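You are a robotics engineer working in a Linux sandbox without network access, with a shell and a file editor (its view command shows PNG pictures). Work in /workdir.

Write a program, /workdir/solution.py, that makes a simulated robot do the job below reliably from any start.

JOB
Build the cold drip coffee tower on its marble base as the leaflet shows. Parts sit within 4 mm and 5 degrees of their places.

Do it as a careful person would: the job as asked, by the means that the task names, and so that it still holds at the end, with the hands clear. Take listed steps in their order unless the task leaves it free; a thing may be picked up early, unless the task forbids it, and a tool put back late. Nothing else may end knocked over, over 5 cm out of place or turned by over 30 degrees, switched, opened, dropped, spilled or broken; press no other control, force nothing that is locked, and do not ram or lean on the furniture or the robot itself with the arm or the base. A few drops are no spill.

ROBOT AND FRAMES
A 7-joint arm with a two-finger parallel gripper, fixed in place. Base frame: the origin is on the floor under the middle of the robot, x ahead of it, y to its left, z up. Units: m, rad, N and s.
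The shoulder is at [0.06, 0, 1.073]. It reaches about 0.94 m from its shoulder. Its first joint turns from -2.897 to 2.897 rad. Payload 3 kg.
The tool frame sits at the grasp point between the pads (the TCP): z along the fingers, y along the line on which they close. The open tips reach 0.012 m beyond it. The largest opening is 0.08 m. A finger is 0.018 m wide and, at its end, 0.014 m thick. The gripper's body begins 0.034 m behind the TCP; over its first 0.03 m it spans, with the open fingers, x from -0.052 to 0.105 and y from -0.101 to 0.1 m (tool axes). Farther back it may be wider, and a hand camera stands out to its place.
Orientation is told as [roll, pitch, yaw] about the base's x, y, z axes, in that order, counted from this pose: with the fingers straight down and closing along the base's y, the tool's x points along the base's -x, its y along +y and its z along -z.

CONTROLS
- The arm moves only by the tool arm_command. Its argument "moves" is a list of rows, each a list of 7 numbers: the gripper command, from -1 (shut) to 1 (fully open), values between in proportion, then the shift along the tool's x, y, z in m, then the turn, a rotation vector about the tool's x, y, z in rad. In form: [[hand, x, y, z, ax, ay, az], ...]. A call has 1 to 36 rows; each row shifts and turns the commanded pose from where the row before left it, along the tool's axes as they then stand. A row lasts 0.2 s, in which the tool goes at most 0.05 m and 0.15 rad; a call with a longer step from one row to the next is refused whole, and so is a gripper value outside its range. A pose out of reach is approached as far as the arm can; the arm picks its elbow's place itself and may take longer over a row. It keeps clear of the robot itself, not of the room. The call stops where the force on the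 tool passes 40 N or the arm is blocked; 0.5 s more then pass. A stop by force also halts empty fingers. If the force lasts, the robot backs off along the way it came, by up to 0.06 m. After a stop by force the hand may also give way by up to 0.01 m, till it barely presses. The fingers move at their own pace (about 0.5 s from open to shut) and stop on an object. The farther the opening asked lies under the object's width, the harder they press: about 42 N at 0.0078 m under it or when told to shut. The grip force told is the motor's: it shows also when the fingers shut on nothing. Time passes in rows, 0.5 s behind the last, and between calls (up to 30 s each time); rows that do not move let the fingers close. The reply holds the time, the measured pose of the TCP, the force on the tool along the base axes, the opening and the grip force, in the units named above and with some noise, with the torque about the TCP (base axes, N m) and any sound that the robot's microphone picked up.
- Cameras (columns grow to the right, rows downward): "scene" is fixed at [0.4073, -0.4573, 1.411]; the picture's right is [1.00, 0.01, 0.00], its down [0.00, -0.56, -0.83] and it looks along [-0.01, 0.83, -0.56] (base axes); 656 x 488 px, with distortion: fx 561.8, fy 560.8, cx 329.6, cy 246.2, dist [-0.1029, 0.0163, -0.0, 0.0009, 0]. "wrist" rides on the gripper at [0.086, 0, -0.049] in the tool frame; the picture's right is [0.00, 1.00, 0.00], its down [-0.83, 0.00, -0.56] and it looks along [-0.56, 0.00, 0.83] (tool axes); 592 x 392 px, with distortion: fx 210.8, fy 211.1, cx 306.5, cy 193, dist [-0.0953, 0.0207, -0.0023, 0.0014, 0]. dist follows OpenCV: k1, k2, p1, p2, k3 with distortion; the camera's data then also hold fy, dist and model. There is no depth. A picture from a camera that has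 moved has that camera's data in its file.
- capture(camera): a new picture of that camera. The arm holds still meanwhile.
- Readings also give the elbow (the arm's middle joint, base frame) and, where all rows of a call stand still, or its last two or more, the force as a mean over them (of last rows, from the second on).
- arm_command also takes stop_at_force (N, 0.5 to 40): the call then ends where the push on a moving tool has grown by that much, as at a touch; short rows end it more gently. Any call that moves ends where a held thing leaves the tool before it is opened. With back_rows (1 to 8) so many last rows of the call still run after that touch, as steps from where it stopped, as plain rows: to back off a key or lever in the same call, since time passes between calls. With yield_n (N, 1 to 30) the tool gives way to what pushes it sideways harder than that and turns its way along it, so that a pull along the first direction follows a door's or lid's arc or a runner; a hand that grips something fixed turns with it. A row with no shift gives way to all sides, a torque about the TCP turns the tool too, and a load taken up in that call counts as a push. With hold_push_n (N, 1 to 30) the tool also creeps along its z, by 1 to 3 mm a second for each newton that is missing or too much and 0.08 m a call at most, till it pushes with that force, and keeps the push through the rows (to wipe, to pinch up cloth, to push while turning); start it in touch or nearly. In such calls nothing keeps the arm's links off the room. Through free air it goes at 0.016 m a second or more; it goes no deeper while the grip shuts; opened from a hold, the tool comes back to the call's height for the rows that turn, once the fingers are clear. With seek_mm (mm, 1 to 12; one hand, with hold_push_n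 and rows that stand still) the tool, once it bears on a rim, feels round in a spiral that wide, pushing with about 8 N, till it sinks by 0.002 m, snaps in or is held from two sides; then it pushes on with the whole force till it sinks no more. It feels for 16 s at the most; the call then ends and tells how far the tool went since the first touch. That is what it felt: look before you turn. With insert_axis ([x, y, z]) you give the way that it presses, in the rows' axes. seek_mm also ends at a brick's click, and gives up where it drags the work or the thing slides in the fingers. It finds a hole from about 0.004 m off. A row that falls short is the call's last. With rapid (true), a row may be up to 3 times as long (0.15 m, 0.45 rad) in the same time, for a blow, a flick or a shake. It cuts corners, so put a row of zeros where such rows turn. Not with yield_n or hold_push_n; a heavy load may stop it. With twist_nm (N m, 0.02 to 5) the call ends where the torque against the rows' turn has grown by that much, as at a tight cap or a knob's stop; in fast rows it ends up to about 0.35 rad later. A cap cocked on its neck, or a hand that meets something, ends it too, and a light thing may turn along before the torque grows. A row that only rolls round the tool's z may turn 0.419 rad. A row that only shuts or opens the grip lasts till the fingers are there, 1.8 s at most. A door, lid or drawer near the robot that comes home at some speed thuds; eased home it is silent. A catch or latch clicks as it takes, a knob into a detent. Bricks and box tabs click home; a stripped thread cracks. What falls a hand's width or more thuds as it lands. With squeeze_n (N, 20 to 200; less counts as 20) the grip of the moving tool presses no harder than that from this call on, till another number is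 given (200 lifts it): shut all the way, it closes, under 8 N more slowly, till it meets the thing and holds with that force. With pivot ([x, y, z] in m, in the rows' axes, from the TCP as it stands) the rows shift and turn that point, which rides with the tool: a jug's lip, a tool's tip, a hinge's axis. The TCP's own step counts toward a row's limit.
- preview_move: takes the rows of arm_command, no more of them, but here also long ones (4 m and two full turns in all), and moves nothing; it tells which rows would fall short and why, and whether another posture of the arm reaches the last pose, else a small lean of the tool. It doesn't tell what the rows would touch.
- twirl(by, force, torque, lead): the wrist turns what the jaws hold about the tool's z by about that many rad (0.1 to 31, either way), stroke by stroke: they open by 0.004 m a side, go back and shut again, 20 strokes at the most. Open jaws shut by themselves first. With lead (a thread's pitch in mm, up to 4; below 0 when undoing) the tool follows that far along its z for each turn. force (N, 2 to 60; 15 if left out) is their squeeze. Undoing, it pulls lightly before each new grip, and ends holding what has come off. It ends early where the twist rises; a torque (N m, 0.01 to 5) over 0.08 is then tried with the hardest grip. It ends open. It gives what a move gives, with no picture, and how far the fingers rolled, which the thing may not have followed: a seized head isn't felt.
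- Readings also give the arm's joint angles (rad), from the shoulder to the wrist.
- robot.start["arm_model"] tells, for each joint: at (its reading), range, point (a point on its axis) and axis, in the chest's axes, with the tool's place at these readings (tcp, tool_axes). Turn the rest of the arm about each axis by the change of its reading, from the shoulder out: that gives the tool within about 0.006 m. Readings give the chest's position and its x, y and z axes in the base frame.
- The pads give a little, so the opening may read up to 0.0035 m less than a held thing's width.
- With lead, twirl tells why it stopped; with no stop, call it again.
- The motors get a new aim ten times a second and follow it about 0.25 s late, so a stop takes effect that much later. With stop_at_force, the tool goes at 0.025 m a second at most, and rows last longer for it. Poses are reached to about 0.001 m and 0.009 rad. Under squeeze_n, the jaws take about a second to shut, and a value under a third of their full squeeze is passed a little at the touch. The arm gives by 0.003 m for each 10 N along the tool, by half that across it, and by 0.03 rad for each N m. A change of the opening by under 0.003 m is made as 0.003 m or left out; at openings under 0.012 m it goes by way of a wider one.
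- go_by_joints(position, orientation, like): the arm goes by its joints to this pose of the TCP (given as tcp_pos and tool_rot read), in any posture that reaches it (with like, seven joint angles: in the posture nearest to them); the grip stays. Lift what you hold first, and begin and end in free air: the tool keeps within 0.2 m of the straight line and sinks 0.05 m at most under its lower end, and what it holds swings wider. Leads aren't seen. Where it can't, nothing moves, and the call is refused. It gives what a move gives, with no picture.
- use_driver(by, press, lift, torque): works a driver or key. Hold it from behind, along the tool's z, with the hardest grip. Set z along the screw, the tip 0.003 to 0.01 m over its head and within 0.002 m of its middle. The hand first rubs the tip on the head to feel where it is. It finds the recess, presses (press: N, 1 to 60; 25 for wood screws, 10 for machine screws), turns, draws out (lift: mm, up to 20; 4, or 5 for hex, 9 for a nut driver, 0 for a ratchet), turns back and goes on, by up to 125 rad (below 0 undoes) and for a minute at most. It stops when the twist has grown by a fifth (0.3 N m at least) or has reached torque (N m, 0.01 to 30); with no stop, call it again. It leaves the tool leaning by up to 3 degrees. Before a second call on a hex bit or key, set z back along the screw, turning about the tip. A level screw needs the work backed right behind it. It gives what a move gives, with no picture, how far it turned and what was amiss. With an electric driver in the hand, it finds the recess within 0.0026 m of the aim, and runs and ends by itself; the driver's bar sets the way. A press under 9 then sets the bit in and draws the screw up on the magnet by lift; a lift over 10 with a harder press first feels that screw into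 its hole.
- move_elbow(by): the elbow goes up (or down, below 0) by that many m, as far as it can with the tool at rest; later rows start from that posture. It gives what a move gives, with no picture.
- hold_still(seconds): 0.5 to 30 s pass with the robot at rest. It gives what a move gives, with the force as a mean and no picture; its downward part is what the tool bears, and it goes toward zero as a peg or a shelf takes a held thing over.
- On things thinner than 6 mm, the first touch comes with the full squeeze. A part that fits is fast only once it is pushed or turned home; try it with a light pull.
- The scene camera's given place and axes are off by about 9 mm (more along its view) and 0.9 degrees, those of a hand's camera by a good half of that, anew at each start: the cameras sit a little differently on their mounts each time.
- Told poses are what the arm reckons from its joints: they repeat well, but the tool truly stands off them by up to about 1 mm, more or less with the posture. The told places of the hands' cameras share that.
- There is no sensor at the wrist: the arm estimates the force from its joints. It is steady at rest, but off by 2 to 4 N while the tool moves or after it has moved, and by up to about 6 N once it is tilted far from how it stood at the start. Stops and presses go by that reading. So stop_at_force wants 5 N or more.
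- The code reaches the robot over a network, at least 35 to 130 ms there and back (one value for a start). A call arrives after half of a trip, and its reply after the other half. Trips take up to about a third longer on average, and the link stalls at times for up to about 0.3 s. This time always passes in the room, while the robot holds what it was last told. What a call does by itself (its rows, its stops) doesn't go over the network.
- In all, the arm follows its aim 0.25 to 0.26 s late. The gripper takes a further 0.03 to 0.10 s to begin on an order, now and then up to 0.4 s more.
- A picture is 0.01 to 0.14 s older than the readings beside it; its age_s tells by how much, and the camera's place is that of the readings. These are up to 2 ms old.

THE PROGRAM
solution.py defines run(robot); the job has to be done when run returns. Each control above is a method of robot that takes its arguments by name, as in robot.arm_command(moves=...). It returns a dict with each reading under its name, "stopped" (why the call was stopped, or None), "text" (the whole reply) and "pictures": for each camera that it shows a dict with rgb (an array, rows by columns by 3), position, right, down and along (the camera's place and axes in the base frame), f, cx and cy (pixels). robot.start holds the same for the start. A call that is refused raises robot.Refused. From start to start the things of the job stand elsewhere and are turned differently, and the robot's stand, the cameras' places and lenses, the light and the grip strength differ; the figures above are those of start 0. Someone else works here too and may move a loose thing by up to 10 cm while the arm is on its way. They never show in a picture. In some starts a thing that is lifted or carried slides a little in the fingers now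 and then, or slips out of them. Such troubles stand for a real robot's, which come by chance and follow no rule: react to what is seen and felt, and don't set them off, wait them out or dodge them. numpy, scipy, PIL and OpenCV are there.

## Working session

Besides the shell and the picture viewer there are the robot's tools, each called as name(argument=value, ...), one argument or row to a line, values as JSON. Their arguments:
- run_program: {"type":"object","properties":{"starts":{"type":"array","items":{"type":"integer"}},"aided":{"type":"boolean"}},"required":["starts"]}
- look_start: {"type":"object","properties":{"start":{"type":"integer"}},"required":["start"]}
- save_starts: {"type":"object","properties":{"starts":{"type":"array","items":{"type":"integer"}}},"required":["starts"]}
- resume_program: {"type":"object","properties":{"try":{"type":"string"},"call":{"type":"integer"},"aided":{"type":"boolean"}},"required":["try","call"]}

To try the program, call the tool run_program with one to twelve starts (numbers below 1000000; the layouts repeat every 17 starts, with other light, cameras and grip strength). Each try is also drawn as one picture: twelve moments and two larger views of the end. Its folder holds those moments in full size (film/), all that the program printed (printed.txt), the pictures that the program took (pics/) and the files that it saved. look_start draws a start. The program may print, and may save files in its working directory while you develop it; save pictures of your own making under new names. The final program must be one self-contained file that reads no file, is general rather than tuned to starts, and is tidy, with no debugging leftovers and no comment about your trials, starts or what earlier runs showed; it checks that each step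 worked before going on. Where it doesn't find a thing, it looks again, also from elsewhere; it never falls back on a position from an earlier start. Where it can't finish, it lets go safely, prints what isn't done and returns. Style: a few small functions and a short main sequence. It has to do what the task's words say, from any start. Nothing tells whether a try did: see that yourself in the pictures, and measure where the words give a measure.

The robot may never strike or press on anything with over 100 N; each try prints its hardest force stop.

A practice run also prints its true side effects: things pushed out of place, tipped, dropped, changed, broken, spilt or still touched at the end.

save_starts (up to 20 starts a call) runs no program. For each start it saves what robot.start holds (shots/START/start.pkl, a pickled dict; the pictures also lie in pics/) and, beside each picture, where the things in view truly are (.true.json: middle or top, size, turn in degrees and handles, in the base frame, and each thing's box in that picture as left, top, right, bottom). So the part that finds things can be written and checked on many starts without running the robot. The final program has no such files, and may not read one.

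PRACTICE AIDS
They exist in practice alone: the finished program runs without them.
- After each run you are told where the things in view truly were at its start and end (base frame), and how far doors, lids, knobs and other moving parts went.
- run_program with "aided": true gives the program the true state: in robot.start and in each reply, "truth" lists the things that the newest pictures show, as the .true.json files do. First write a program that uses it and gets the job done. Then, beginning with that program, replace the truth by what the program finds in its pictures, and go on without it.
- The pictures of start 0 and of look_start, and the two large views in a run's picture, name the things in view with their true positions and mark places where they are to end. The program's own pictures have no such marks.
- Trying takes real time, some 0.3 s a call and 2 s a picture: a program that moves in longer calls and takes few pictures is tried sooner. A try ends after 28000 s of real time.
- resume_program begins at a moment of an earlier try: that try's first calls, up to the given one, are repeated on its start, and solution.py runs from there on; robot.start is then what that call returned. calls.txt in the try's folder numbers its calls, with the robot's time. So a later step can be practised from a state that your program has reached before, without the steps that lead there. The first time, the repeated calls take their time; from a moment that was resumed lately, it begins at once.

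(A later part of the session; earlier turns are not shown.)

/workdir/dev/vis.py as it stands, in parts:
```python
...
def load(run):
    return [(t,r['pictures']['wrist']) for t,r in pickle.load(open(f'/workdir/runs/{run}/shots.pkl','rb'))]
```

run_program(
  starts=[227,228,229,230,231,232,233,234,235,236,237,238],
)

```text
start 227: the program ran to its end; ended at 931 s after 698 calls; force stops 0; side effects: none; picture: runs/051_start227/film.png
truly, at the start (base frame, m): marble tower base middle [0.643, 0.193, 0.758], turned 89.0 degrees; walnut post middle [0.756, -0.037, 0.81], turned -87.0 degrees; walnut post middle [0.759, -0.087, 0.81], turned -87.0 degrees; walnut post middle [0.761, -0.136, 0.81], turned -87.0 degrees; walnut post middle [0.764, -0.186, 0.81], turned -87.0 degrees; walnut ring shelf middle [0.613, -0.126, 0.746], turned -92.0 degrees; brass finial middle [0.485, -0.187, 0.766], turned -105.0 degrees; walnut ring shelf middle [0.513, -0.03, 0.746], turned -92.0 degrees; brass finial middle [0.473, 0.11, 0.766], turned 65.0 degrees; small glass carafe middle [0.698, 0.401, 0.781], turned -96.0 degrees; glass grounds cup middle [0.528, 0.425, 0.776], turned 128.0 degrees; steel filter disc middle [0.5, 0.283, 0.768], turned 19.0 degrees; white drip dish middle [0.499, 0.53, 0.749], turned -148.0 degrees; glass water bowl middle [0.735, 0.521, 0.782], turned -90.0 degrees; red valve needle middle [0.709, -0.164, 0.775], turned -87.0 degrees; walnut tower lid middle [0.609, 0.587, 0.756], turned 174.0 degrees
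truly, at the end (base frame, m): marble tower base middle [0.643, 0.193, 0.758], turned 89.0 degrees; walnut post middle [0.644, 0.278, 0.812], turned -42.0 degrees; walnut post middle [0.642, 0.108, 0.812], turned -11.0 degrees; walnut post middle [0.645, 0.278, 0.934], turned 4.0 degrees; walnut post middle [0.642, 0.108, 0.934], turned -56.0 degrees; walnut ring shelf middle [0.643, 0.193, 0.886], turned -91.0 degrees; brass finial middle [0.644, 0.278, 1.014], turned -60.0 degrees; walnut ring shelf middle [0.643, 0.193, 1.008], turned -91.0 degrees; brass finial middle [0.642, 0.108, 1.014], turned 66.0 degrees; small glass carafe middle [0.642, 0.193, 0.811], turned -109.0 degrees; glass grounds cup middle [0.643, 0.193, 0.894], turned 100.0 degrees; steel filter disc middle [0.643, 0.194, 0.89], turned 7.0 degrees; white drip dish middle [0.643, 0.194, 0.932], turned -177.0 degrees; glass water bowl middle [0.644, 0.193, 1.034], turned -166.0 degrees; red valve needle middle [0.644, 0.193, 1.031], turned -57.0 degrees; walnut tower lid middle [0.644, 0.192, 1.086], turned 145.0 degrees

start 228: the program ran to its end; ended at 1880 s after 1127 calls; force stops 0; side effects: none; picture: runs/051_start228/film.png
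truly, at the start (base frame, m): marble tower base middle [0.247, 0.559, 0.758], turned -43.0 degrees; walnut post middle [0.484, 0.456, 0.81], turned -47.0 degrees; walnut post middle [0.518, 0.42, 0.81], turned -47.0 degrees; walnut post middle [0.553, 0.383, 0.81], turned -47.0 degrees; walnut post middle [0.587, 0.347, 0.81], turned -47.0 degrees; walnut ring shelf middle [0.481, 0.248, 0.746], turned -50.0 degrees; brass finial middle [0.343, 0.597, 0.766], turned -47.0 degrees; walnut ring shelf middle [0.306, 0.268, 0.746], turned -40.0 degrees; brass finial middle [0.311, 0.403, 0.766], turned 166.0 degrees; small glass carafe middle [0.146, 0.696, 0.781], turned -135.0 degrees; glass grounds cup middle [-0.076, 0.701, 0.776], turned 2.0 degrees; steel filter disc middle [0.006, 0.651, 0.768], turned 74.0 degrees; white drip dish middle [0.07, 0.554, 0.749], turned -140.0 degrees; glass water bowl middle [0.024, 0.828, 0.782], turned 152.0 degrees; red valve needle middle [0.53, 0.328, 0.775], turned -47.0 degrees; walnut tower lid middle [0.135, 0.407, 0.756], turned 171.0 degrees
truly, at the end (base frame, m): marble tower base middle [0.247, 0.559, 0.758], turned -43.0 degrees; walnut post middle [0.31, 0.501, 0.934], turned -31.0 degrees; walnut post middle [0.185, 0.616, 0.934], turned 133.0 degrees; walnut post middle [0.31, 0.501, 0.812], turned -48.0 degrees; walnut post middle [0.185, 0.616, 0.812], turned -109.0 degrees; walnut ring shelf middle [0.248, 0.558, 1.008], turned -42.0 degrees; brass finial middle [0.31, 0.501, 1.014], turned -63.0 degrees; walnut ring shelf middle [0.247, 0.558, 0.886], turned -43.0 degrees; brass finial middle [0.185, 0.616, 1.014], turned 179.0 degrees; small glass carafe middle [0.247, 0.559, 0.811], turned -149.0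 degrees; glass grounds cup middle [0.247, 0.558, 0.894], turned -28.0 degrees; steel filter disc middle [0.247, 0.559, 0.89], turned 60.0 degrees; white drip dish middle [0.247, 0.559, 0.932], turned -153.0 degrees; glass water bowl middle [0.248, 0.558, 1.034], turned 142.0 degrees; red valve needle middle [0.248, 0.559, 1.031], turned -16.0 degrees; walnut tower lid middle [0.248, 0.558, 1.086], turned 156.0 degrees

start 229: the program ran to its end; ended at 938 s after 692 calls; force stops 0; side effects: none; picture: runs/051_start229/film.png
truly, at the start (base frame, m): marble tower base middle [0.369, 0.577, 0.758], turned 45.0 degrees; walnut post middle [0.609, 0.461, 0.81], turned -45.0 degrees; walnut post middle [0.645, 0.426, 0.81], turned -45.0 degrees; walnut post middle [0.68, 0.39, 0.81], turned -45.0 degrees; walnut post middle [0.716, 0.355, 0.81], turned -45.0 degrees; walnut ring shelf middle [0.603, 0.19, 0.746], turned 156.0 degrees; brass finial middle [0.494, 0.456, 0.766], turned -57.0 degrees; walnut ring shelf middle [0.411, 0.337, 0.746], turned 105.0 degrees; brass finial middle [0.789, 0.284, 0.766], turned 151.0 degrees; small glass carafe middle [0.316, 0.708, 0.781], turned -44.0 degrees; glass grounds cup middle [0.227, 0.642, 0.776], turned -43.0 degrees; steel filter disc middle [0.245, 0.447, 0.768], turned 103.0 degrees; white drip dish middle [0.142, 0.566, 0.749], turned 137.0 degrees; glass water bowl middle [0.14, 0.725, 0.782], turned -49.0 degrees; red valve needle middle [0.66, 0.335, 0.775], turned -45.0 degrees; walnut tower lid middle [0.068, 0.635, 0.756], turned -47.0 degrees
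truly, at the end (base frame, m): marble tower base middle [0.369, 0.577, 0.758], turned 45.0 degrees; walnut post middle [0.43, 0.637, 0.812], turned 60.0 degrees; walnut post middle [0.43, 0.637, 0.934], turned 14.0 degrees; walnut post middle [0.31, 0.517, 0.934], turned -14.0 degrees; walnut post middle [0.309, 0.517, 0.812], turned -44.0 degrees; walnut ring shelf middle [0.37, 0.577, 1.008], turned -135.0 degrees; brass finial middle [0.43, 0.637, 1.014], turned -40.0 degrees; walnut ring shelf middle [0.37, 0.577, 0.886], turned 45.0 degrees; brass finial middle [0.31, 0.517, 1.014], turned -164.0 degrees; small glass carafe middle [0.369, 0.577, 0.811], turned -58.0 degrees; glass grounds cup middle [0.37, 0.576, 0.894], turned -76.0 degrees; steel filter disc middle [0.371, 0.576, 0.89], turned 101.0 degrees; white drip dish middle [0.37, 0.577, 0.932], turned 109.0 degrees; glass water bowl middle [0.37, 0.578, 1.034], turned -64.0 degrees; red valve needle middle [0.37, 0.578, 1.031], turned 0.0 degrees; walnut tower lid middle [0.371, 0.577, 1.086], turned -77.0 degrees

start 230: the program ran to its end; ended at 929 s after 702 calls; force stops 0; side effects: none; picture: runs/051_start230/film.png
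truly, at the start (base frame, m): marble tower base middle [0.391, 0.524, 0.758], turned 123.0 degrees; walnut post middle [0.587, 0.424, 0.81], turned -48.0 degrees; walnut post middle [0.621, 0.387, 0.81], turned -48.0 degrees; walnut post middle [0.655, 0.35, 0.81], turned -48.0 degrees; walnut post middle [0.688, 0.313, 0.81], turned -48.0 degrees; walnut ring shelf middle [0.572, 0.216, 0.746], turned -46.0 degrees; brass finial middle [0.472, 0.384, 0.766], turned -116.0 degrees; walnut ring shelf middle [0.413, 0.232, 0.746], turned -50.0 degrees; brass finial middle [0.341, 0.354, 0.766], turned -26.0 degrees; small glass carafe middle [0.284, 0.681, 0.781], turned -56.0 degrees; glass grounds cup middle [0.254, 0.376, 0.776], turned 15.0 degrees; steel filter disc middle [0.006, 0.583, 0.768], turned -25.0 degrees; white drip dish middle [0.183, 0.46, 0.749], turned -81.0 degrees; glass water bowl middle [0.188, 0.75, 0.782], turned 135.0 degrees; red valve needle middle [0.632, 0.295, 0.775], turned -48.0 degrees; walnut tower lid middle [0.15, 0.601, 0.756], turned 161.0 degrees
truly, at the end (base frame, m): marble tower base middle [0.391, 0.524, 0.758], turned 123.0 degrees; walnut post middle [0.437, 0.453, 0.934], turned -33.0 degrees; walnut post middle [0.345, 0.596, 0.934], turned -63.0 degrees; walnut post middle [0.437, 0.453, 0.812], turned -61.0 degrees; walnut post middle [0.345, 0.596, 0.812], turned -62.0 degrees; walnut ring shelf middle [0.391, 0.525, 1.008], turned -57.0 degrees; brass finial middle [0.437, 0.453, 1.014], turned -145.0 degrees; walnut ring shelf middle [0.391, 0.525, 0.886], turned -57.0 degrees; brass finial middle [0.345, 0.596, 1.014], turned -10.0 degrees; small glass carafe middle [0.391, 0.524, 0.811], turned -86.0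 degrees; glass grounds cup middle [0.391, 0.525, 0.894], turned 10.0 degrees; steel filter disc middle [0.391, 0.525, 0.89], turned -58.0 degrees; white drip dish middle [0.391, 0.525, 0.932], turned -97.0 degrees; glass water bowl middle [0.392, 0.524, 1.034], turned 105.0 degrees; red valve needle middle [0.392, 0.524, 1.031], turned -16.0 degrees; walnut tower lid middle [0.392, 0.523, 1.086], turned 131.0 degrees

start 231: the program ran to its end; ended at 1060 s after 771 calls; force stops 0; side effects: none; picture: runs/051_start231/film.png
truly, at the start (base frame, m): marble tower base middle [0.36, 0.349, 0.758], turned -155.0 degrees; walnut post middle [0.609, 0.32, 0.81], turned -45.0 degrees; walnut post middle [0.645, 0.284, 0.81], turned -45.0 degrees; walnut post middle [0.68, 0.249, 0.81], turned -45.0 degrees; walnut post middle [0.716, 0.214, 0.81], turned -45.0 degrees; walnut ring shelf middle [0.618, 0.109, 0.746], turned -41.0 degrees; brass finial middle [0.494, 0.439, 0.766], turned 21.0 degrees; walnut ring shelf middle [0.459, 0.088, 0.746], turned 142.0 degrees; brass finial middle [0.742, 0.157, 0.766], turned -124.0 degrees; small glass carafe middle [0.192, 0.693, 0.781], turned 59.0 degrees; glass grounds cup middle [0.27, 0.473, 0.776], turned -54.0 degrees; steel filter disc middle [0.113, 0.44, 0.768], turned -34.0 degrees; white drip dish middle [0.054, 0.638, 0.749], turned -178.0 degrees; glass water bowl middle [0.33, 0.559, 0.782], turned -136.0 degrees; red valve needle middle [0.66, 0.193, 0.775], turned -45.0 degrees; walnut tower lid middle [0.135, 0.568, 0.756], turned -43.0 degrees
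truly, at the end (base frame, m): marble tower base middle [0.36, 0.349, 0.758], turned -155.0 degrees; walnut post middle [0.437, 0.386, 0.812], turned 45.0 degrees; walnut post middle [0.284, 0.313, 0.812], turned 64.0 degrees; walnut post middle [0.284, 0.313, 0.934], turned -13.0 degrees; walnut post middle [0.438, 0.386, 0.934], turned -119.0 degrees; walnut ring shelf middle [0.361, 0.349, 1.008], turned 25.0 degrees; brass finial middle [0.284, 0.313, 1.014], turned 79.0 degrees; walnut ring shelf middle [0.36, 0.35, 0.886], turned -155.0 degrees; brass finial middle [0.438, 0.386, 1.014], turned -93.0 degrees; small glass carafe middle [0.36, 0.35, 0.811], turned 31.0 degrees; glass grounds cup middle [0.361, 0.35, 0.894], turned -84.0 degrees; steel filter disc middle [0.361, 0.349, 0.89], turned -78.0 degrees; white drip dish middle [0.361, 0.35, 0.932], turned 136.0 degrees; glass water bowl middle [0.36, 0.349, 1.034], turned -136.0 degrees; red valve needle middle [0.361, 0.349, 1.031], turned -16.0 degrees; walnut tower lid middle [0.361, 0.349, 1.086], turned -74.0 degrees

start 232: the program ran to its end; ended at 946 s after 723 calls; force stops 0; side effects: none; picture: runs/051_start232/film.png
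truly, at the start (base frame, m): marble tower base middle [0.275, 0.503, 0.758], turned -71.0 degrees; walnut post middle [0.502, 0.439, 0.81], turned -45.0 degrees; walnut post middle [0.537, 0.404, 0.81], turned -45.0 degrees; walnut post middle [0.572, 0.368, 0.81], turned -45.0 degrees; walnut post middle [0.608, 0.333, 0.81], turned -45.0 degrees; walnut ring shelf middle [0.512, 0.218, 0.746], turned -42.0 degrees; brass finial middle [0.352, 0.355, 0.766], turned 123.0 degrees; walnut ring shelf middle [0.347, 0.224, 0.746], turned -46.0 degrees; brass finial middle [0.648, 0.281, 0.766], turned -7.0 degrees; small glass carafe middle [0.074, 0.609, 0.781], turned 35.0 degrees; glass grounds cup middle [-0.016, 0.562, 0.776], turned 136.0 degrees; steel filter disc middle [0.155, 0.373, 0.768], turned 36.0 degrees; white drip dish middle [0.091, 0.452, 0.749], turned 70.0 degrees; glass water bowl middle [0.053, 0.818, 0.782], turned -152.0 degrees; red valve needle middle [0.552, 0.313, 0.775], turned -45.0 degrees; walnut tower lid middle [-0.004, 0.701, 0.756], turned 49.0 degrees
truly, at the end (base frame, m): marble tower base middle [0.275, 0.503, 0.758], turned -71.0 degrees; walnut post middle [0.247, 0.583, 0.812], turned 17.0 degrees; walnut post middle [0.302, 0.422, 0.812], turned 43.0 degrees; walnut post middle [0.248, 0.584, 0.934], turned 15.0 degrees; walnut post middle [0.302, 0.423, 0.934], turned -13.0 degrees; walnut ring shelf middle [0.275, 0.503, 1.008], turned 109.0 degrees; brass finial middle [0.248, 0.584, 1.014], turned 92.0 degrees; walnut ring shelf middle [0.275, 0.503, 0.886], turned 109.0 degrees; brass finial middle [0.303, 0.423, 1.014], turned 23.0 degrees; small glass carafe middle [0.275, 0.503, 0.811], turned 20.0 degrees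; glass grounds cup middle [0.273, 0.502, 0.894], turned 108.0 degrees; steel filter disc middle [0.274, 0.502, 0.89], turned 39.0 degrees; white drip dish middle [0.274, 0.502, 0.932], turned 55.0 degrees; glass water bowl middle [0.275, 0.504, 1.034], turned -153.0 degrees; red valve needle middle [0.275, 0.504, 1.031], turned -14.0 degrees; walnut tower lid middle [0.275, 0.503, 1.086], turned 19.0 degrees

start 233: the program ran to its end; ended at 926 s after 700 calls; force stops 0; side effects: none; picture: runs/051_start233/film.png
truly, at the start (base frame, m): marble tower base middle [0.629, 0.035, 0.758], turned -87.0 degrees; walnut post middle [0.756, -0.165, 0.81], turned -89.0 degrees; walnut post middle [0.757, -0.215, 0.81], turned -89.0 degrees; walnut post middle [0.759, -0.265, 0.81], turned -89.0 degrees; walnut post middle [0.76, -0.315, 0.81], turned -89.0 degrees; walnut ring shelf middle [0.596, -0.264, 0.746], turned -87.0 degrees; brass finial middle [0.698, -0.375, 0.766], turned -11.0 degrees; walnut ring shelf middle [0.451, -0.208, 0.746], turned -95.0 degrees; brass finial middle [0.703, -0.216, 0.768], turned -89.0 degrees; small glass carafe middle [0.671, 0.233, 0.781], turned 139.0 degrees; glass grounds cup middle [0.497, 0.223, 0.776], turned 111.0 degrees; steel filter disc middle [0.508, -0.016, 0.768], turned 65.0 degrees; white drip dish middle [0.495, 0.39, 0.749], turned 5.0 degrees; glass water bowl middle [0.717, 0.377, 0.782], turned -92.0 degrees; red valve needle middle [0.705, -0.291, 0.775], turned -89.0 degrees; walnut tower lid middle [0.6, 0.36, 0.756], turned -90.0 degrees
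truly, at the end (base frame, m): marble tower base middle [0.629, 0.035, 0.758], turned -87.0 degrees; walnut post middle [0.625, 0.12, 0.812], turned -13.0 degrees; walnut post middle [0.632, -0.049, 0.812], turned -74.0 degrees; walnut post middle [0.625, 0.12, 0.934], turned 3.0 degrees; walnut post middle [0.632, -0.049, 0.934], turned -74.0 degrees; walnut ring shelf middle [0.629, 0.035, 1.008], turned -87.0 degrees; brass finial middle [0.625, 0.12, 1.014], turned 37.0 degrees; walnut ring shelf middle [0.628, 0.035, 0.886], turned -87.0 degrees; brass finial middle [0.633, -0.049, 1.014], turned -41.0 degrees; small glass carafe middle [0.629, 0.036, 0.811], turned 126.0 degrees; glass grounds cup middle [0.629, 0.036, 0.894], turned 86.0 degrees; steel filter disc middle [0.63, 0.035, 0.89], turned 70.0 degrees; white drip dish middle [0.629, 0.036, 0.932], turned -23.0 degrees; glass water bowl middle [0.628, 0.035, 1.034], turned -123.0 degrees; red valve needle middle [0.629, 0.036, 1.031], turned -59.0 degrees; walnut tower lid middle [0.628, 0.036, 1.086], turned -118.0 degrees

start 234: the program ran to its end; ended at 1015 s after 750 calls; force stops 0; side effects: none; picture: runs/051_start234/film.png
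truly, at the start (base frame, m): marble tower base middle [0.494, 0.506, 0.758], turned 44.0 degrees; walnut post middle [0.68, 0.461, 0.81], turned -45.0 degrees; walnut post middle [0.716, 0.426, 0.81], turned -45.0 degrees; walnut post middle [0.751, 0.39, 0.81], turned -45.0 degrees; walnut post middle [0.786, 0.355, 0.81], turned -45.0 degrees; walnut ring shelf middle [0.643, 0.288, 0.746], turned -47.0 degrees; brass finial middle [0.372, 0.413, 0.766], turned -4.0 degrees; walnut ring shelf middle [0.536, 0.241, 0.746], turned 136.0 degrees; brass finial middle [0.829, 0.312, 0.766], turned 78.0 degrees; small glass carafe middle [0.421, 0.636, 0.781], turned -116.0 degrees; glass grounds cup middle [0.254, 0.553, 0.776], turned -47.0 degrees; steel filter disc middle [0.28, 0.452, 0.768], turned -156.0 degrees; white drip dish middle [0.137, 0.602, 0.749], turned -48.0 degrees; glass water bowl middle [0.234, 0.809, 0.782], turned 135.0 degrees; red valve needle middle [0.73, 0.334, 0.775], turned -45.0 degrees; walnut tower lid middle [0.101, 0.76, 0.756], turned 35.0 degrees
truly, at the end (base frame, m): marble tower base middle [0.494, 0.506, 0.758], turned 44.0 degrees; walnut post middle [0.433, 0.446, 0.934], turned -16.0 degrees; walnut post middle [0.433, 0.446, 0.812], turned -49.0 degrees; walnut ring shelf middle [0.494, 0.506, 1.008], turned 45.0 degrees; brass finial middle [0.433, 0.447, 1.014], turned 58.0 degrees; walnut ring shelf middle [0.494, 0.506, 0.886], turned -135.0 degrees; brass finial middle [0.554, 0.565, 1.014], turned 108.0 degrees; small glass carafe middle [0.494, 0.506, 0.811], turned -130.0 degrees; glass grounds cup middle [0.495, 0.505, 0.894], turned -75.0 degrees; steel filter disc middle [0.495, 0.504, 0.89], turned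 -163.0 degrees; white drip dish middle [0.495, 0.505, 0.932], turned -78.0 degrees; glass water bowl middle [0.494, 0.506, 1.034], turned 152.0 degrees; walnut tower lid middle [0.494, 0.507, 1.086], turned 4.0 degrees

start 235: the program ran to its end; ended at 988 s after 743 calls; force stops 0; side effects: none; picture: runs/051_start235/film.png
truly, at the start (base frame, m): marble tower base middle [0.38, 0.575, 0.758], turned 134.0 degrees; walnut post middle [0.562, 0.45, 0.81], turned -47.0 degrees; walnut post middle [0.596, 0.414, 0.81], turned -47.0 degrees; walnut post middle [0.631, 0.377, 0.81], turned -47.0 degrees; walnut post middle [0.665, 0.341, 0.81], turned -47.0 degrees; walnut ring shelf middle [0.505, 0.202, 0.746], turned 45.0 degrees; brass finial middle [0.262, 0.528, 0.766], turned 26.0 degrees; walnut ring shelf middle [0.313, 0.289, 0.746], turned 138.0 degrees; brass finial middle [0.306, 0.491, 0.766], turned -148.0 degrees; small glass carafe middle [0.133, 0.635, 0.781], turned 153.0 degrees; glass grounds cup middle [0.361, 0.413, 0.776], turned 168.0 degrees; steel filter disc middle [0.128, 0.492, 0.768], turned -24.0 degrees; white drip dish middle [0.019, 0.592, 0.749], turned -81.0 degrees; glass water bowl middle [0.151, 0.81, 0.782], turned -40.0 degrees; red valve needle middle [0.609, 0.322, 0.775], turned -47.0 degrees; walnut tower lid middle [-0.011, 0.732, 0.756], turned 128.0 degrees
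truly, at the end (base frame, m): marble tower base middle [0.38, 0.575, 0.758], turned 134.0 degrees; walnut post middle [0.439, 0.513, 0.934], turned -30.0 degrees; walnut post middle [0.321, 0.637, 0.934], turned -60.0 degrees; walnut post middle [0.439, 0.513, 0.812], turned -75.0 degrees; walnut post middle [0.321, 0.637, 0.812], turned -61.0 degrees; walnut ring shelf middle [0.379, 0.575, 0.886], turned 134.0 degrees; brass finial middle [0.321, 0.637, 1.014], turned 86.0 degrees; walnut ring shelf middle [0.38, 0.575, 1.008], turned 134.0 degrees; brass finial middle [0.439, 0.513, 1.014], turned -148.0 degrees; small glass carafe middle [0.379, 0.575, 0.811], turned 124.0 degrees; glass grounds cup middle [0.379, 0.574, 0.894], turned -178.0 degrees; steel filter disc middle [0.378, 0.574, 0.89], turned -40.0 degrees; white drip dish middle [0.379, 0.575, 0.932], turned -105.0 degrees; glass water bowl middle [0.379, 0.575, 1.034], turned -41.0 degrees; walnut tower lid middle [0.378, 0.574, 1.086], turned 99.0 degrees

start 236: the program ran to its end; ended at 972 s after 688 calls; force stops 0; side effects: none; picture: runs/051_start236/film.png
truly, at the start (base frame, m): marble tower base middle [0.276, 0.561, 0.758], turned 35.0 degrees; walnut post middle [0.557, 0.436, 0.81], turned -43.0 degrees; walnut post middle [0.594, 0.403, 0.81], turned -43.0 degrees; walnut post middle [0.631, 0.369, 0.81], turned -43.0 degrees; walnut post middle [0.668, 0.335, 0.81], turned -43.0 degrees; walnut ring shelf middle [0.516, 0.276, 0.746], turned -42.0 degrees; brass finial middle [0.472, 0.545, 0.766], turned 22.0 degrees; walnut ring shelf middle [0.345, 0.28, 0.746], turned 140.0 degrees; brass finial middle [0.455, 0.463, 0.766], turned -125.0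 degrees; small glass carafe middle [0.207, 0.716, 0.781], turned -46.0 degrees; glass grounds cup middle [0.134, 0.632, 0.776], turned 140.0 degrees; steel filter disc middle [0.078, 0.554, 0.768], turned 172.0 degrees; white drip dish middle [0.014, 0.616, 0.749], turned -137.0 degrees; glass water bowl middle [0.149, 0.812, 0.782], turned -44.0 degrees; red valve needle middle [0.613, 0.312, 0.775], turned -43.0 degrees; walnut tower lid middle [-0.012, 0.759, 0.756], turned 126.0 degrees
truly, at the end (base frame, m): marble tower base middle [0.276, 0.561, 0.758], turned 35.0 degrees; walnut post middle [0.346, 0.609, 0.812], turned 49.0 degrees; walnut post middle [0.206, 0.513, 0.812], turned 3.0 degrees; walnut post middle [0.206, 0.513, 0.934], turned 3.0 degrees; walnut ring shelf middle [0.276, 0.561, 1.008], turned 35.0 degrees; brass finial middle [0.206, 0.513, 1.014], turned 52.0 degrees; walnut ring shelf middle [0.276, 0.561, 0.886], turned -145.0 degrees; brass finial middle [0.346, 0.609, 1.014], turned -111.0 degrees; small glass carafe middle [0.276, 0.561, 0.811], turned -61.0 degrees; glass grounds cup middle [0.276, 0.561, 0.894], turned 125.0 degrees; white drip dish middle [0.276, 0.561, 0.932], turned -168.0 degrees; glass water bowl middle [0.276, 0.561, 1.034], turned -74.0 degrees; red valve needle middle [0.276, 0.561, 1.031], turned 4.0 degrees; walnut tower lid middle [0.276, 0.562, 1.086], turned 95.0 degrees

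start 237: the program ran to its end; ended at 921 s after 696 calls; force stops 0; side effects: none; picture: runs/051_start237/film.png
truly, at the start (base frame, m): marble tower base middle [0.606, 0.141, 0.758], turned 95.0 degrees; walnut post middle [0.661, -0.055, 0.81], turned -90.0 degrees; walnut post middle [0.661, -0.105, 0.81], turned -90.0 degrees; walnut post middle [0.661, -0.155, 0.81], turned -90.0 degrees; walnut post middle [0.661, -0.205, 0.81], turned -90.0 degrees; walnut ring shelf middle [0.524, -0.144, 0.746], turned -89.0 degrees; brass finial middle [0.452, 0.131, 0.766], turned -45.0 degrees; walnut ring shelf middle [0.413, -0.096, 0.746], turned -87.0 degrees; brass finial middle [0.581, -0.339, 0.766], turned -18.0 degrees; small glass carafe middle [0.501, 0.334, 0.781], turned 164.0 degrees; glass grounds cup middle [0.372, 0.244, 0.776], turned 112.0 degrees; steel filter disc middle [0.442, 0.06, 0.768], turned -132.0 degrees; white drip dish middle [0.379, 0.498, 0.749], turned 2.0 degrees; glass water bowl middle [0.613, 0.444, 0.782], turned -178.0 degrees; red valve needle middle [0.607, -0.18, 0.775], turned -90.0 degrees; walnut tower lid middle [0.495, 0.505, 0.756], turned -99.0 degrees
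truly, at the end (base frame, m): marble tower base middle [0.606, 0.141, 0.758], turned 95.0 degrees; walnut post middle [0.599, 0.226, 0.812], turned -16.0 degrees; walnut post middle [0.614, 0.056, 0.812], turned -74.0 degrees; walnut post middle [0.614, 0.056, 0.934], turned -74.0 degrees; walnut post middle [0.599, 0.226, 0.934], turned -108.0 degrees; walnut ring shelf middle [0.607, 0.141, 1.008], turned -85.0 degrees; brass finial middle [0.599, 0.226, 1.014], turned -47.0 degrees; walnut ring shelf middle [0.606, 0.141, 0.886], turned -85.0 degrees; brass finial middle [0.614, 0.056, 1.014], turned 12.0 degrees; small glass carafe middle [0.606, 0.141, 0.811], turned 139.0 degrees; glass grounds cup middle [0.606, 0.141, 0.894], turned 84.0 degrees; steel filter disc middle [0.607, 0.141, 0.89], turned -135.0 degrees; white drip dish middle [0.607, 0.141, 0.932], turned -30.0 degrees; glass water bowl middle [0.607, 0.14, 1.034], turned 153.0 degrees; red valve needle middle [0.606, 0.141, 1.031], turned -60.0 degrees; walnut tower lid middle [0.607, 0.14, 1.086], turned -128.0 degrees

start 238: the program ran to its end; ended at 995 s after 740 calls; force stops 1, the hardest at 40 N; side effects: none; picture: runs/051_start238/film.png
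truly, at the start (base frame, m): marble tower base middle [0.429, 0.436, 0.758], turned 84.0 degrees; walnut post middle [0.692, 0.449, 0.81], turned -44.0 degrees; walnut post middle [0.728, 0.414, 0.81], turned -44.0 degrees; walnut post middle [0.764, 0.38, 0.81], turned -44.0 degrees; walnut post middle [0.8, 0.345, 0.81], turned -44.0 degrees; walnut ring shelf middle [0.711, 0.231, 0.746], turned -44.0 degrees; brass finial middle [0.497, 0.609, 0.766], turned -15.0 degrees; walnut ring shelf middle [0.583, 0.196, 0.746], turned -44.0 degrees; brass finial middle [0.583, 0.343, 0.766], turned 32.0 degrees; small glass carafe middle [0.329, 0.614, 0.781], turned 41.0 degrees; glass grounds cup middle [0.582, 0.562, 0.776], turned -130.0 degrees; steel filter disc middle [0.126, 0.609, 0.768], turned 71.0 degrees; white drip dish middle [0.22, 0.523, 0.749], turned 168.0 degrees; glass water bowl middle [0.423, 0.693, 0.782], turned -37.0 degrees; red valve needle middle [0.745, 0.324, 0.775], turned -44.0 degrees; walnut tower lid middle [0.224, 0.674, 0.756], turned -40.0 degrees
truly, at the end (base frame, m): marble tower base middle [0.429, 0.436, 0.758], turned 84.0 degrees; walnut post middle [0.439, 0.52, 0.812], turned 3.0 degrees; walnut post middle [0.42, 0.352, 0.812], turned 4.0 degrees; walnut post middle [0.439, 0.521, 0.934], turned 30.0 degrees; walnut post middle [0.42, 0.352, 0.934], turned -26.0 degrees; walnut ring shelf middle [0.429, 0.436, 1.008], turned 84.0 degrees; brass finial middle [0.439, 0.521, 1.014], turned -1.0 degrees; walnut ring shelf middle [0.429, 0.436, 0.886], turned 83.0 degrees; brass finial middle [0.42, 0.351, 1.014], turned 77.0 degrees; small glass carafe middle [0.43, 0.436, 0.811], turned 25.0 degrees; glass grounds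 cup middle [0.43, 0.435, 0.894], turned -130.0 degrees; steel filter disc middle [0.431, 0.436, 0.89], turned 17.0 degrees; white drip dish middle [0.431, 0.435, 0.935], turned 139.0 degrees; glass water bowl middle [0.43, 0.436, 1.034], turned -53.0 degrees; walnut tower lid middle [0.43, 0.436, 1.086], turned -70.0 degrees
```

```bash
cd /workdir/dev && cat ../runs/051_start238/printed.txt; cat > p23.py <<'EOF'
# p23.py run : pictures with tool position and calls since the last
import sys,json,glob,numpy as np
run=sys.argv[1]; a,b=int(sys.argv[2]),int(sys.argv[3])
F=sorted(glob.glob(f'../runs/{run}/pics/*_wrist.json'),key=lambda f:int(f.split('/')[-1][:-11]))[1:]
C=[l.split() for l in open(f'../runs/{run}/calls.txt')]; caps=[c for c in C if c[-1]=='capture']; last=0; out=[]
for i,(f,c) in enumerate(zip(F,caps)):
    j=json.load(open(f)); d=np.array(j['down']); l=np.array(j['along']); x=-.827*d-.5622*l; z=-.5622*d+.827*l; p=np.array(j['position'])-.086*x+.049*z
    if a<=int(c[0])<=b: out.append('#%d c%s(+%d) %.3f %.3f %.3f'%(i+1,c[0],int(c[0])-last,*p))
    last=int(c[0])
print(' | '.join(out))
EOF
python3 p23.py 051_start238 250 520
```

```text
#38 c250(+2) 0.459 0.455 0.902 | #39 c261(+11) 0.459 0.455 0.937 | #40 c266(+5) 0.582 0.563 0.905 | #41 c268(+2) 0.582 0.562 0.842 | #42 c283(+15) 0.431 0.437 0.997 | #43 c285(+2) 0.431 0.436 0.962 | #44 c311(+26) 0.430 0.436 0.974 | #45 c315(+4) 0.126 0.609 0.890 | #46 c317(+2) 0.126 0.609 0.827 | #47 c330(+13) 0.430 0.437 1.037 | #48 c332(+2) 0.430 0.436 1.001 | #49 c367(+35) 0.429 0.436 0.975 | #50 c371(+4) 0.220 0.524 0.849 | #51 c373(+2) 0.219 0.524 0.788 | #52 c388(+15) 0.430 0.437 0.993 | #53 c390(+2) 0.430 0.436 0.957 | #54 c403(+13) 0.431 0.436 0.983 | #55 c407(+4) 0.764 0.380 0.973 | #56 c409(+2) 0.764 0.380 0.912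 | #57 c426(+17) 0.440 0.521 1.061 | #58 c428(+2) 0.440 0.521 1.025 | #59 c451(+23) 0.439 0.520 1.049 | #60 c456(+5) 0.801 0.346 0.971 | #61 c458(+2) 0.800 0.346 0.909 | #62 c473(+15) 0.422 0.352 1.061 | #63 c475(+2) 0.422 0.351 1.024 | #64 c495(+20) 0.421 0.353 1.047 | #65 c499(+4) 0.709 0.196 0.844 | #66 c501(+2) 0.708 0.197 0.782 | #67 c516(+15) 0.458 0.456 1.059 | #68 c518(+2) 0.459 0.456 1.023
```

```bash
cd /workdir; ls; ls runs | tail -20; cat dev/p7.py; cat dev/p23.py; cat dev/p22.py
```

```text
dev
pics
runs
shots
solution.py
src
start0
tmp
050_start219
050_start220
050_start221
050_start222
050_start223
050_start224
050_start225
050_start226
051_start227
051_start228
051_start229
051_start230
051_start231
051_start232
051_start233
051_start234
051_start235
051_start236
051_start237
051_start238
import sys,json,glob,cv2,numpy as np
def crop(f,P,half,tag):
    j=json.load(open(f.replace('.png','.json'))); im=cv2.imread(f)
    R=np.array([j['right'],j['down'],j['along']]); q=R@(np.array(P)-j['position']); x,y=q[:2]/q[2]; r=x*x+y*y; s=1+r*(j['dist'][0]+r*j['dist'][1])
    u,v=int(j['f']*x*s+j['cx']),int(j['fy']*y*s+j['cy']); x0,y0=np.clip([u-half,v-half],0,[592-2*half,392-2*half])
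    c=cv2.resize(im[y0:y0+2*half,x0:x0+2*half],(300,300),interpolation=cv2.INTER_CUBIC); cv2.putText(c,tag,(4,16),0,.55,(255,0,255),2); return c
pics=lambda r:sorted(glob.glob(f'../runs/{r}/pics/*_wrist.png'),key=lambda f:int(f.split('/')[-1][:-10]))
ims=[]
for r,xy in (('045_start196',(.392,.524)),('045_start199',(.628,.035)),('045_start200',(.494,.506)),('045_start204',(.431,.436))):
    ims.append(crop(pics(r)[-7],[*xy,1.04],100,r[9:]+' needle'))
L=pics('045_start195')
near=[f for f in L[15:] if np.hypot(*(np.array(json.load(open(f.replace('.png','.json')))['position'][:2])-[.369,.577]))<.13]
k=15+6*5-1
ims.append(crop(L[15+5*6-1],[.369,.577,.89],90,'195 filter'))
ims.append(crop(L[15+5*7-3],[.369,.577,.89],90,'195 later'))
for r,xy,i in (('045_start197',(.36,.349),-1),('045_start200',(.494,.506),-1)):
    ims.append(crop(pics(r)[15+5*9-1],[*xy,.9],190,r[9:]+' posts'))
cv2.imwrite('../tmp/p1.png',np.vstack([np.hstack(ims[i:i+4]) for i in range(0,8,4)]))
print([len(pics(r.split('/')[-1])) for r in sorted(glob.glob('../runs/045_*'))])
# p23.py run : pictures with tool position and calls since the last
import sys,json,glob,numpy as np
run=sys.argv[1]; a,b=int(sys.argv[2]),int(sys.argv[3])
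F=sorted(glob.glob(f'../runs/{run}/pics/*_wrist.json'),key=lambda f:int(f.split('/')[-1][:-11]))[1:]
C=[l.split() for l in open(f'../runs/{run}/calls.txt')]; caps=[c for c in C if c[-1]=='capture']; last=0; out=[]
for i,(f,c) in enumerate(zip(F,caps)):
    j=json.load(open(f)); d=np.array(j['down']); l=np.array(j['along']); x=-.827*d-.5622*l; z=-.5622*d+.827*l; p=np.array(j['position'])-.086*x+.049*z
    if a<=int(c[0])<=b: out.append('#%d c%s(+%d) %.3f %.3f %.3f'%(i+1,c[0],int(c[0])-last,*p))
    last=int(c[0])
print(' | '.join(out))
# p22.py run:x,y ... : the picture after setting the needle in
exec(open('p7.py').read().split('ims=[]')[0])
ims=[]
for a in sys.argv[1:]:
    r,xy=a.split(':'); ims.append(crop(pics(r)[-7],[*map(float,xy.split(',')),1.04],100,r[9:]+' needle'))
while len(ims)%4: ims.append(ims[0]*0)
cv2.imwrite('../tmp/p1.png',np.vstack([np.hstack(ims[i:i+4]) for i in range(0,len(ims),4)]))
```

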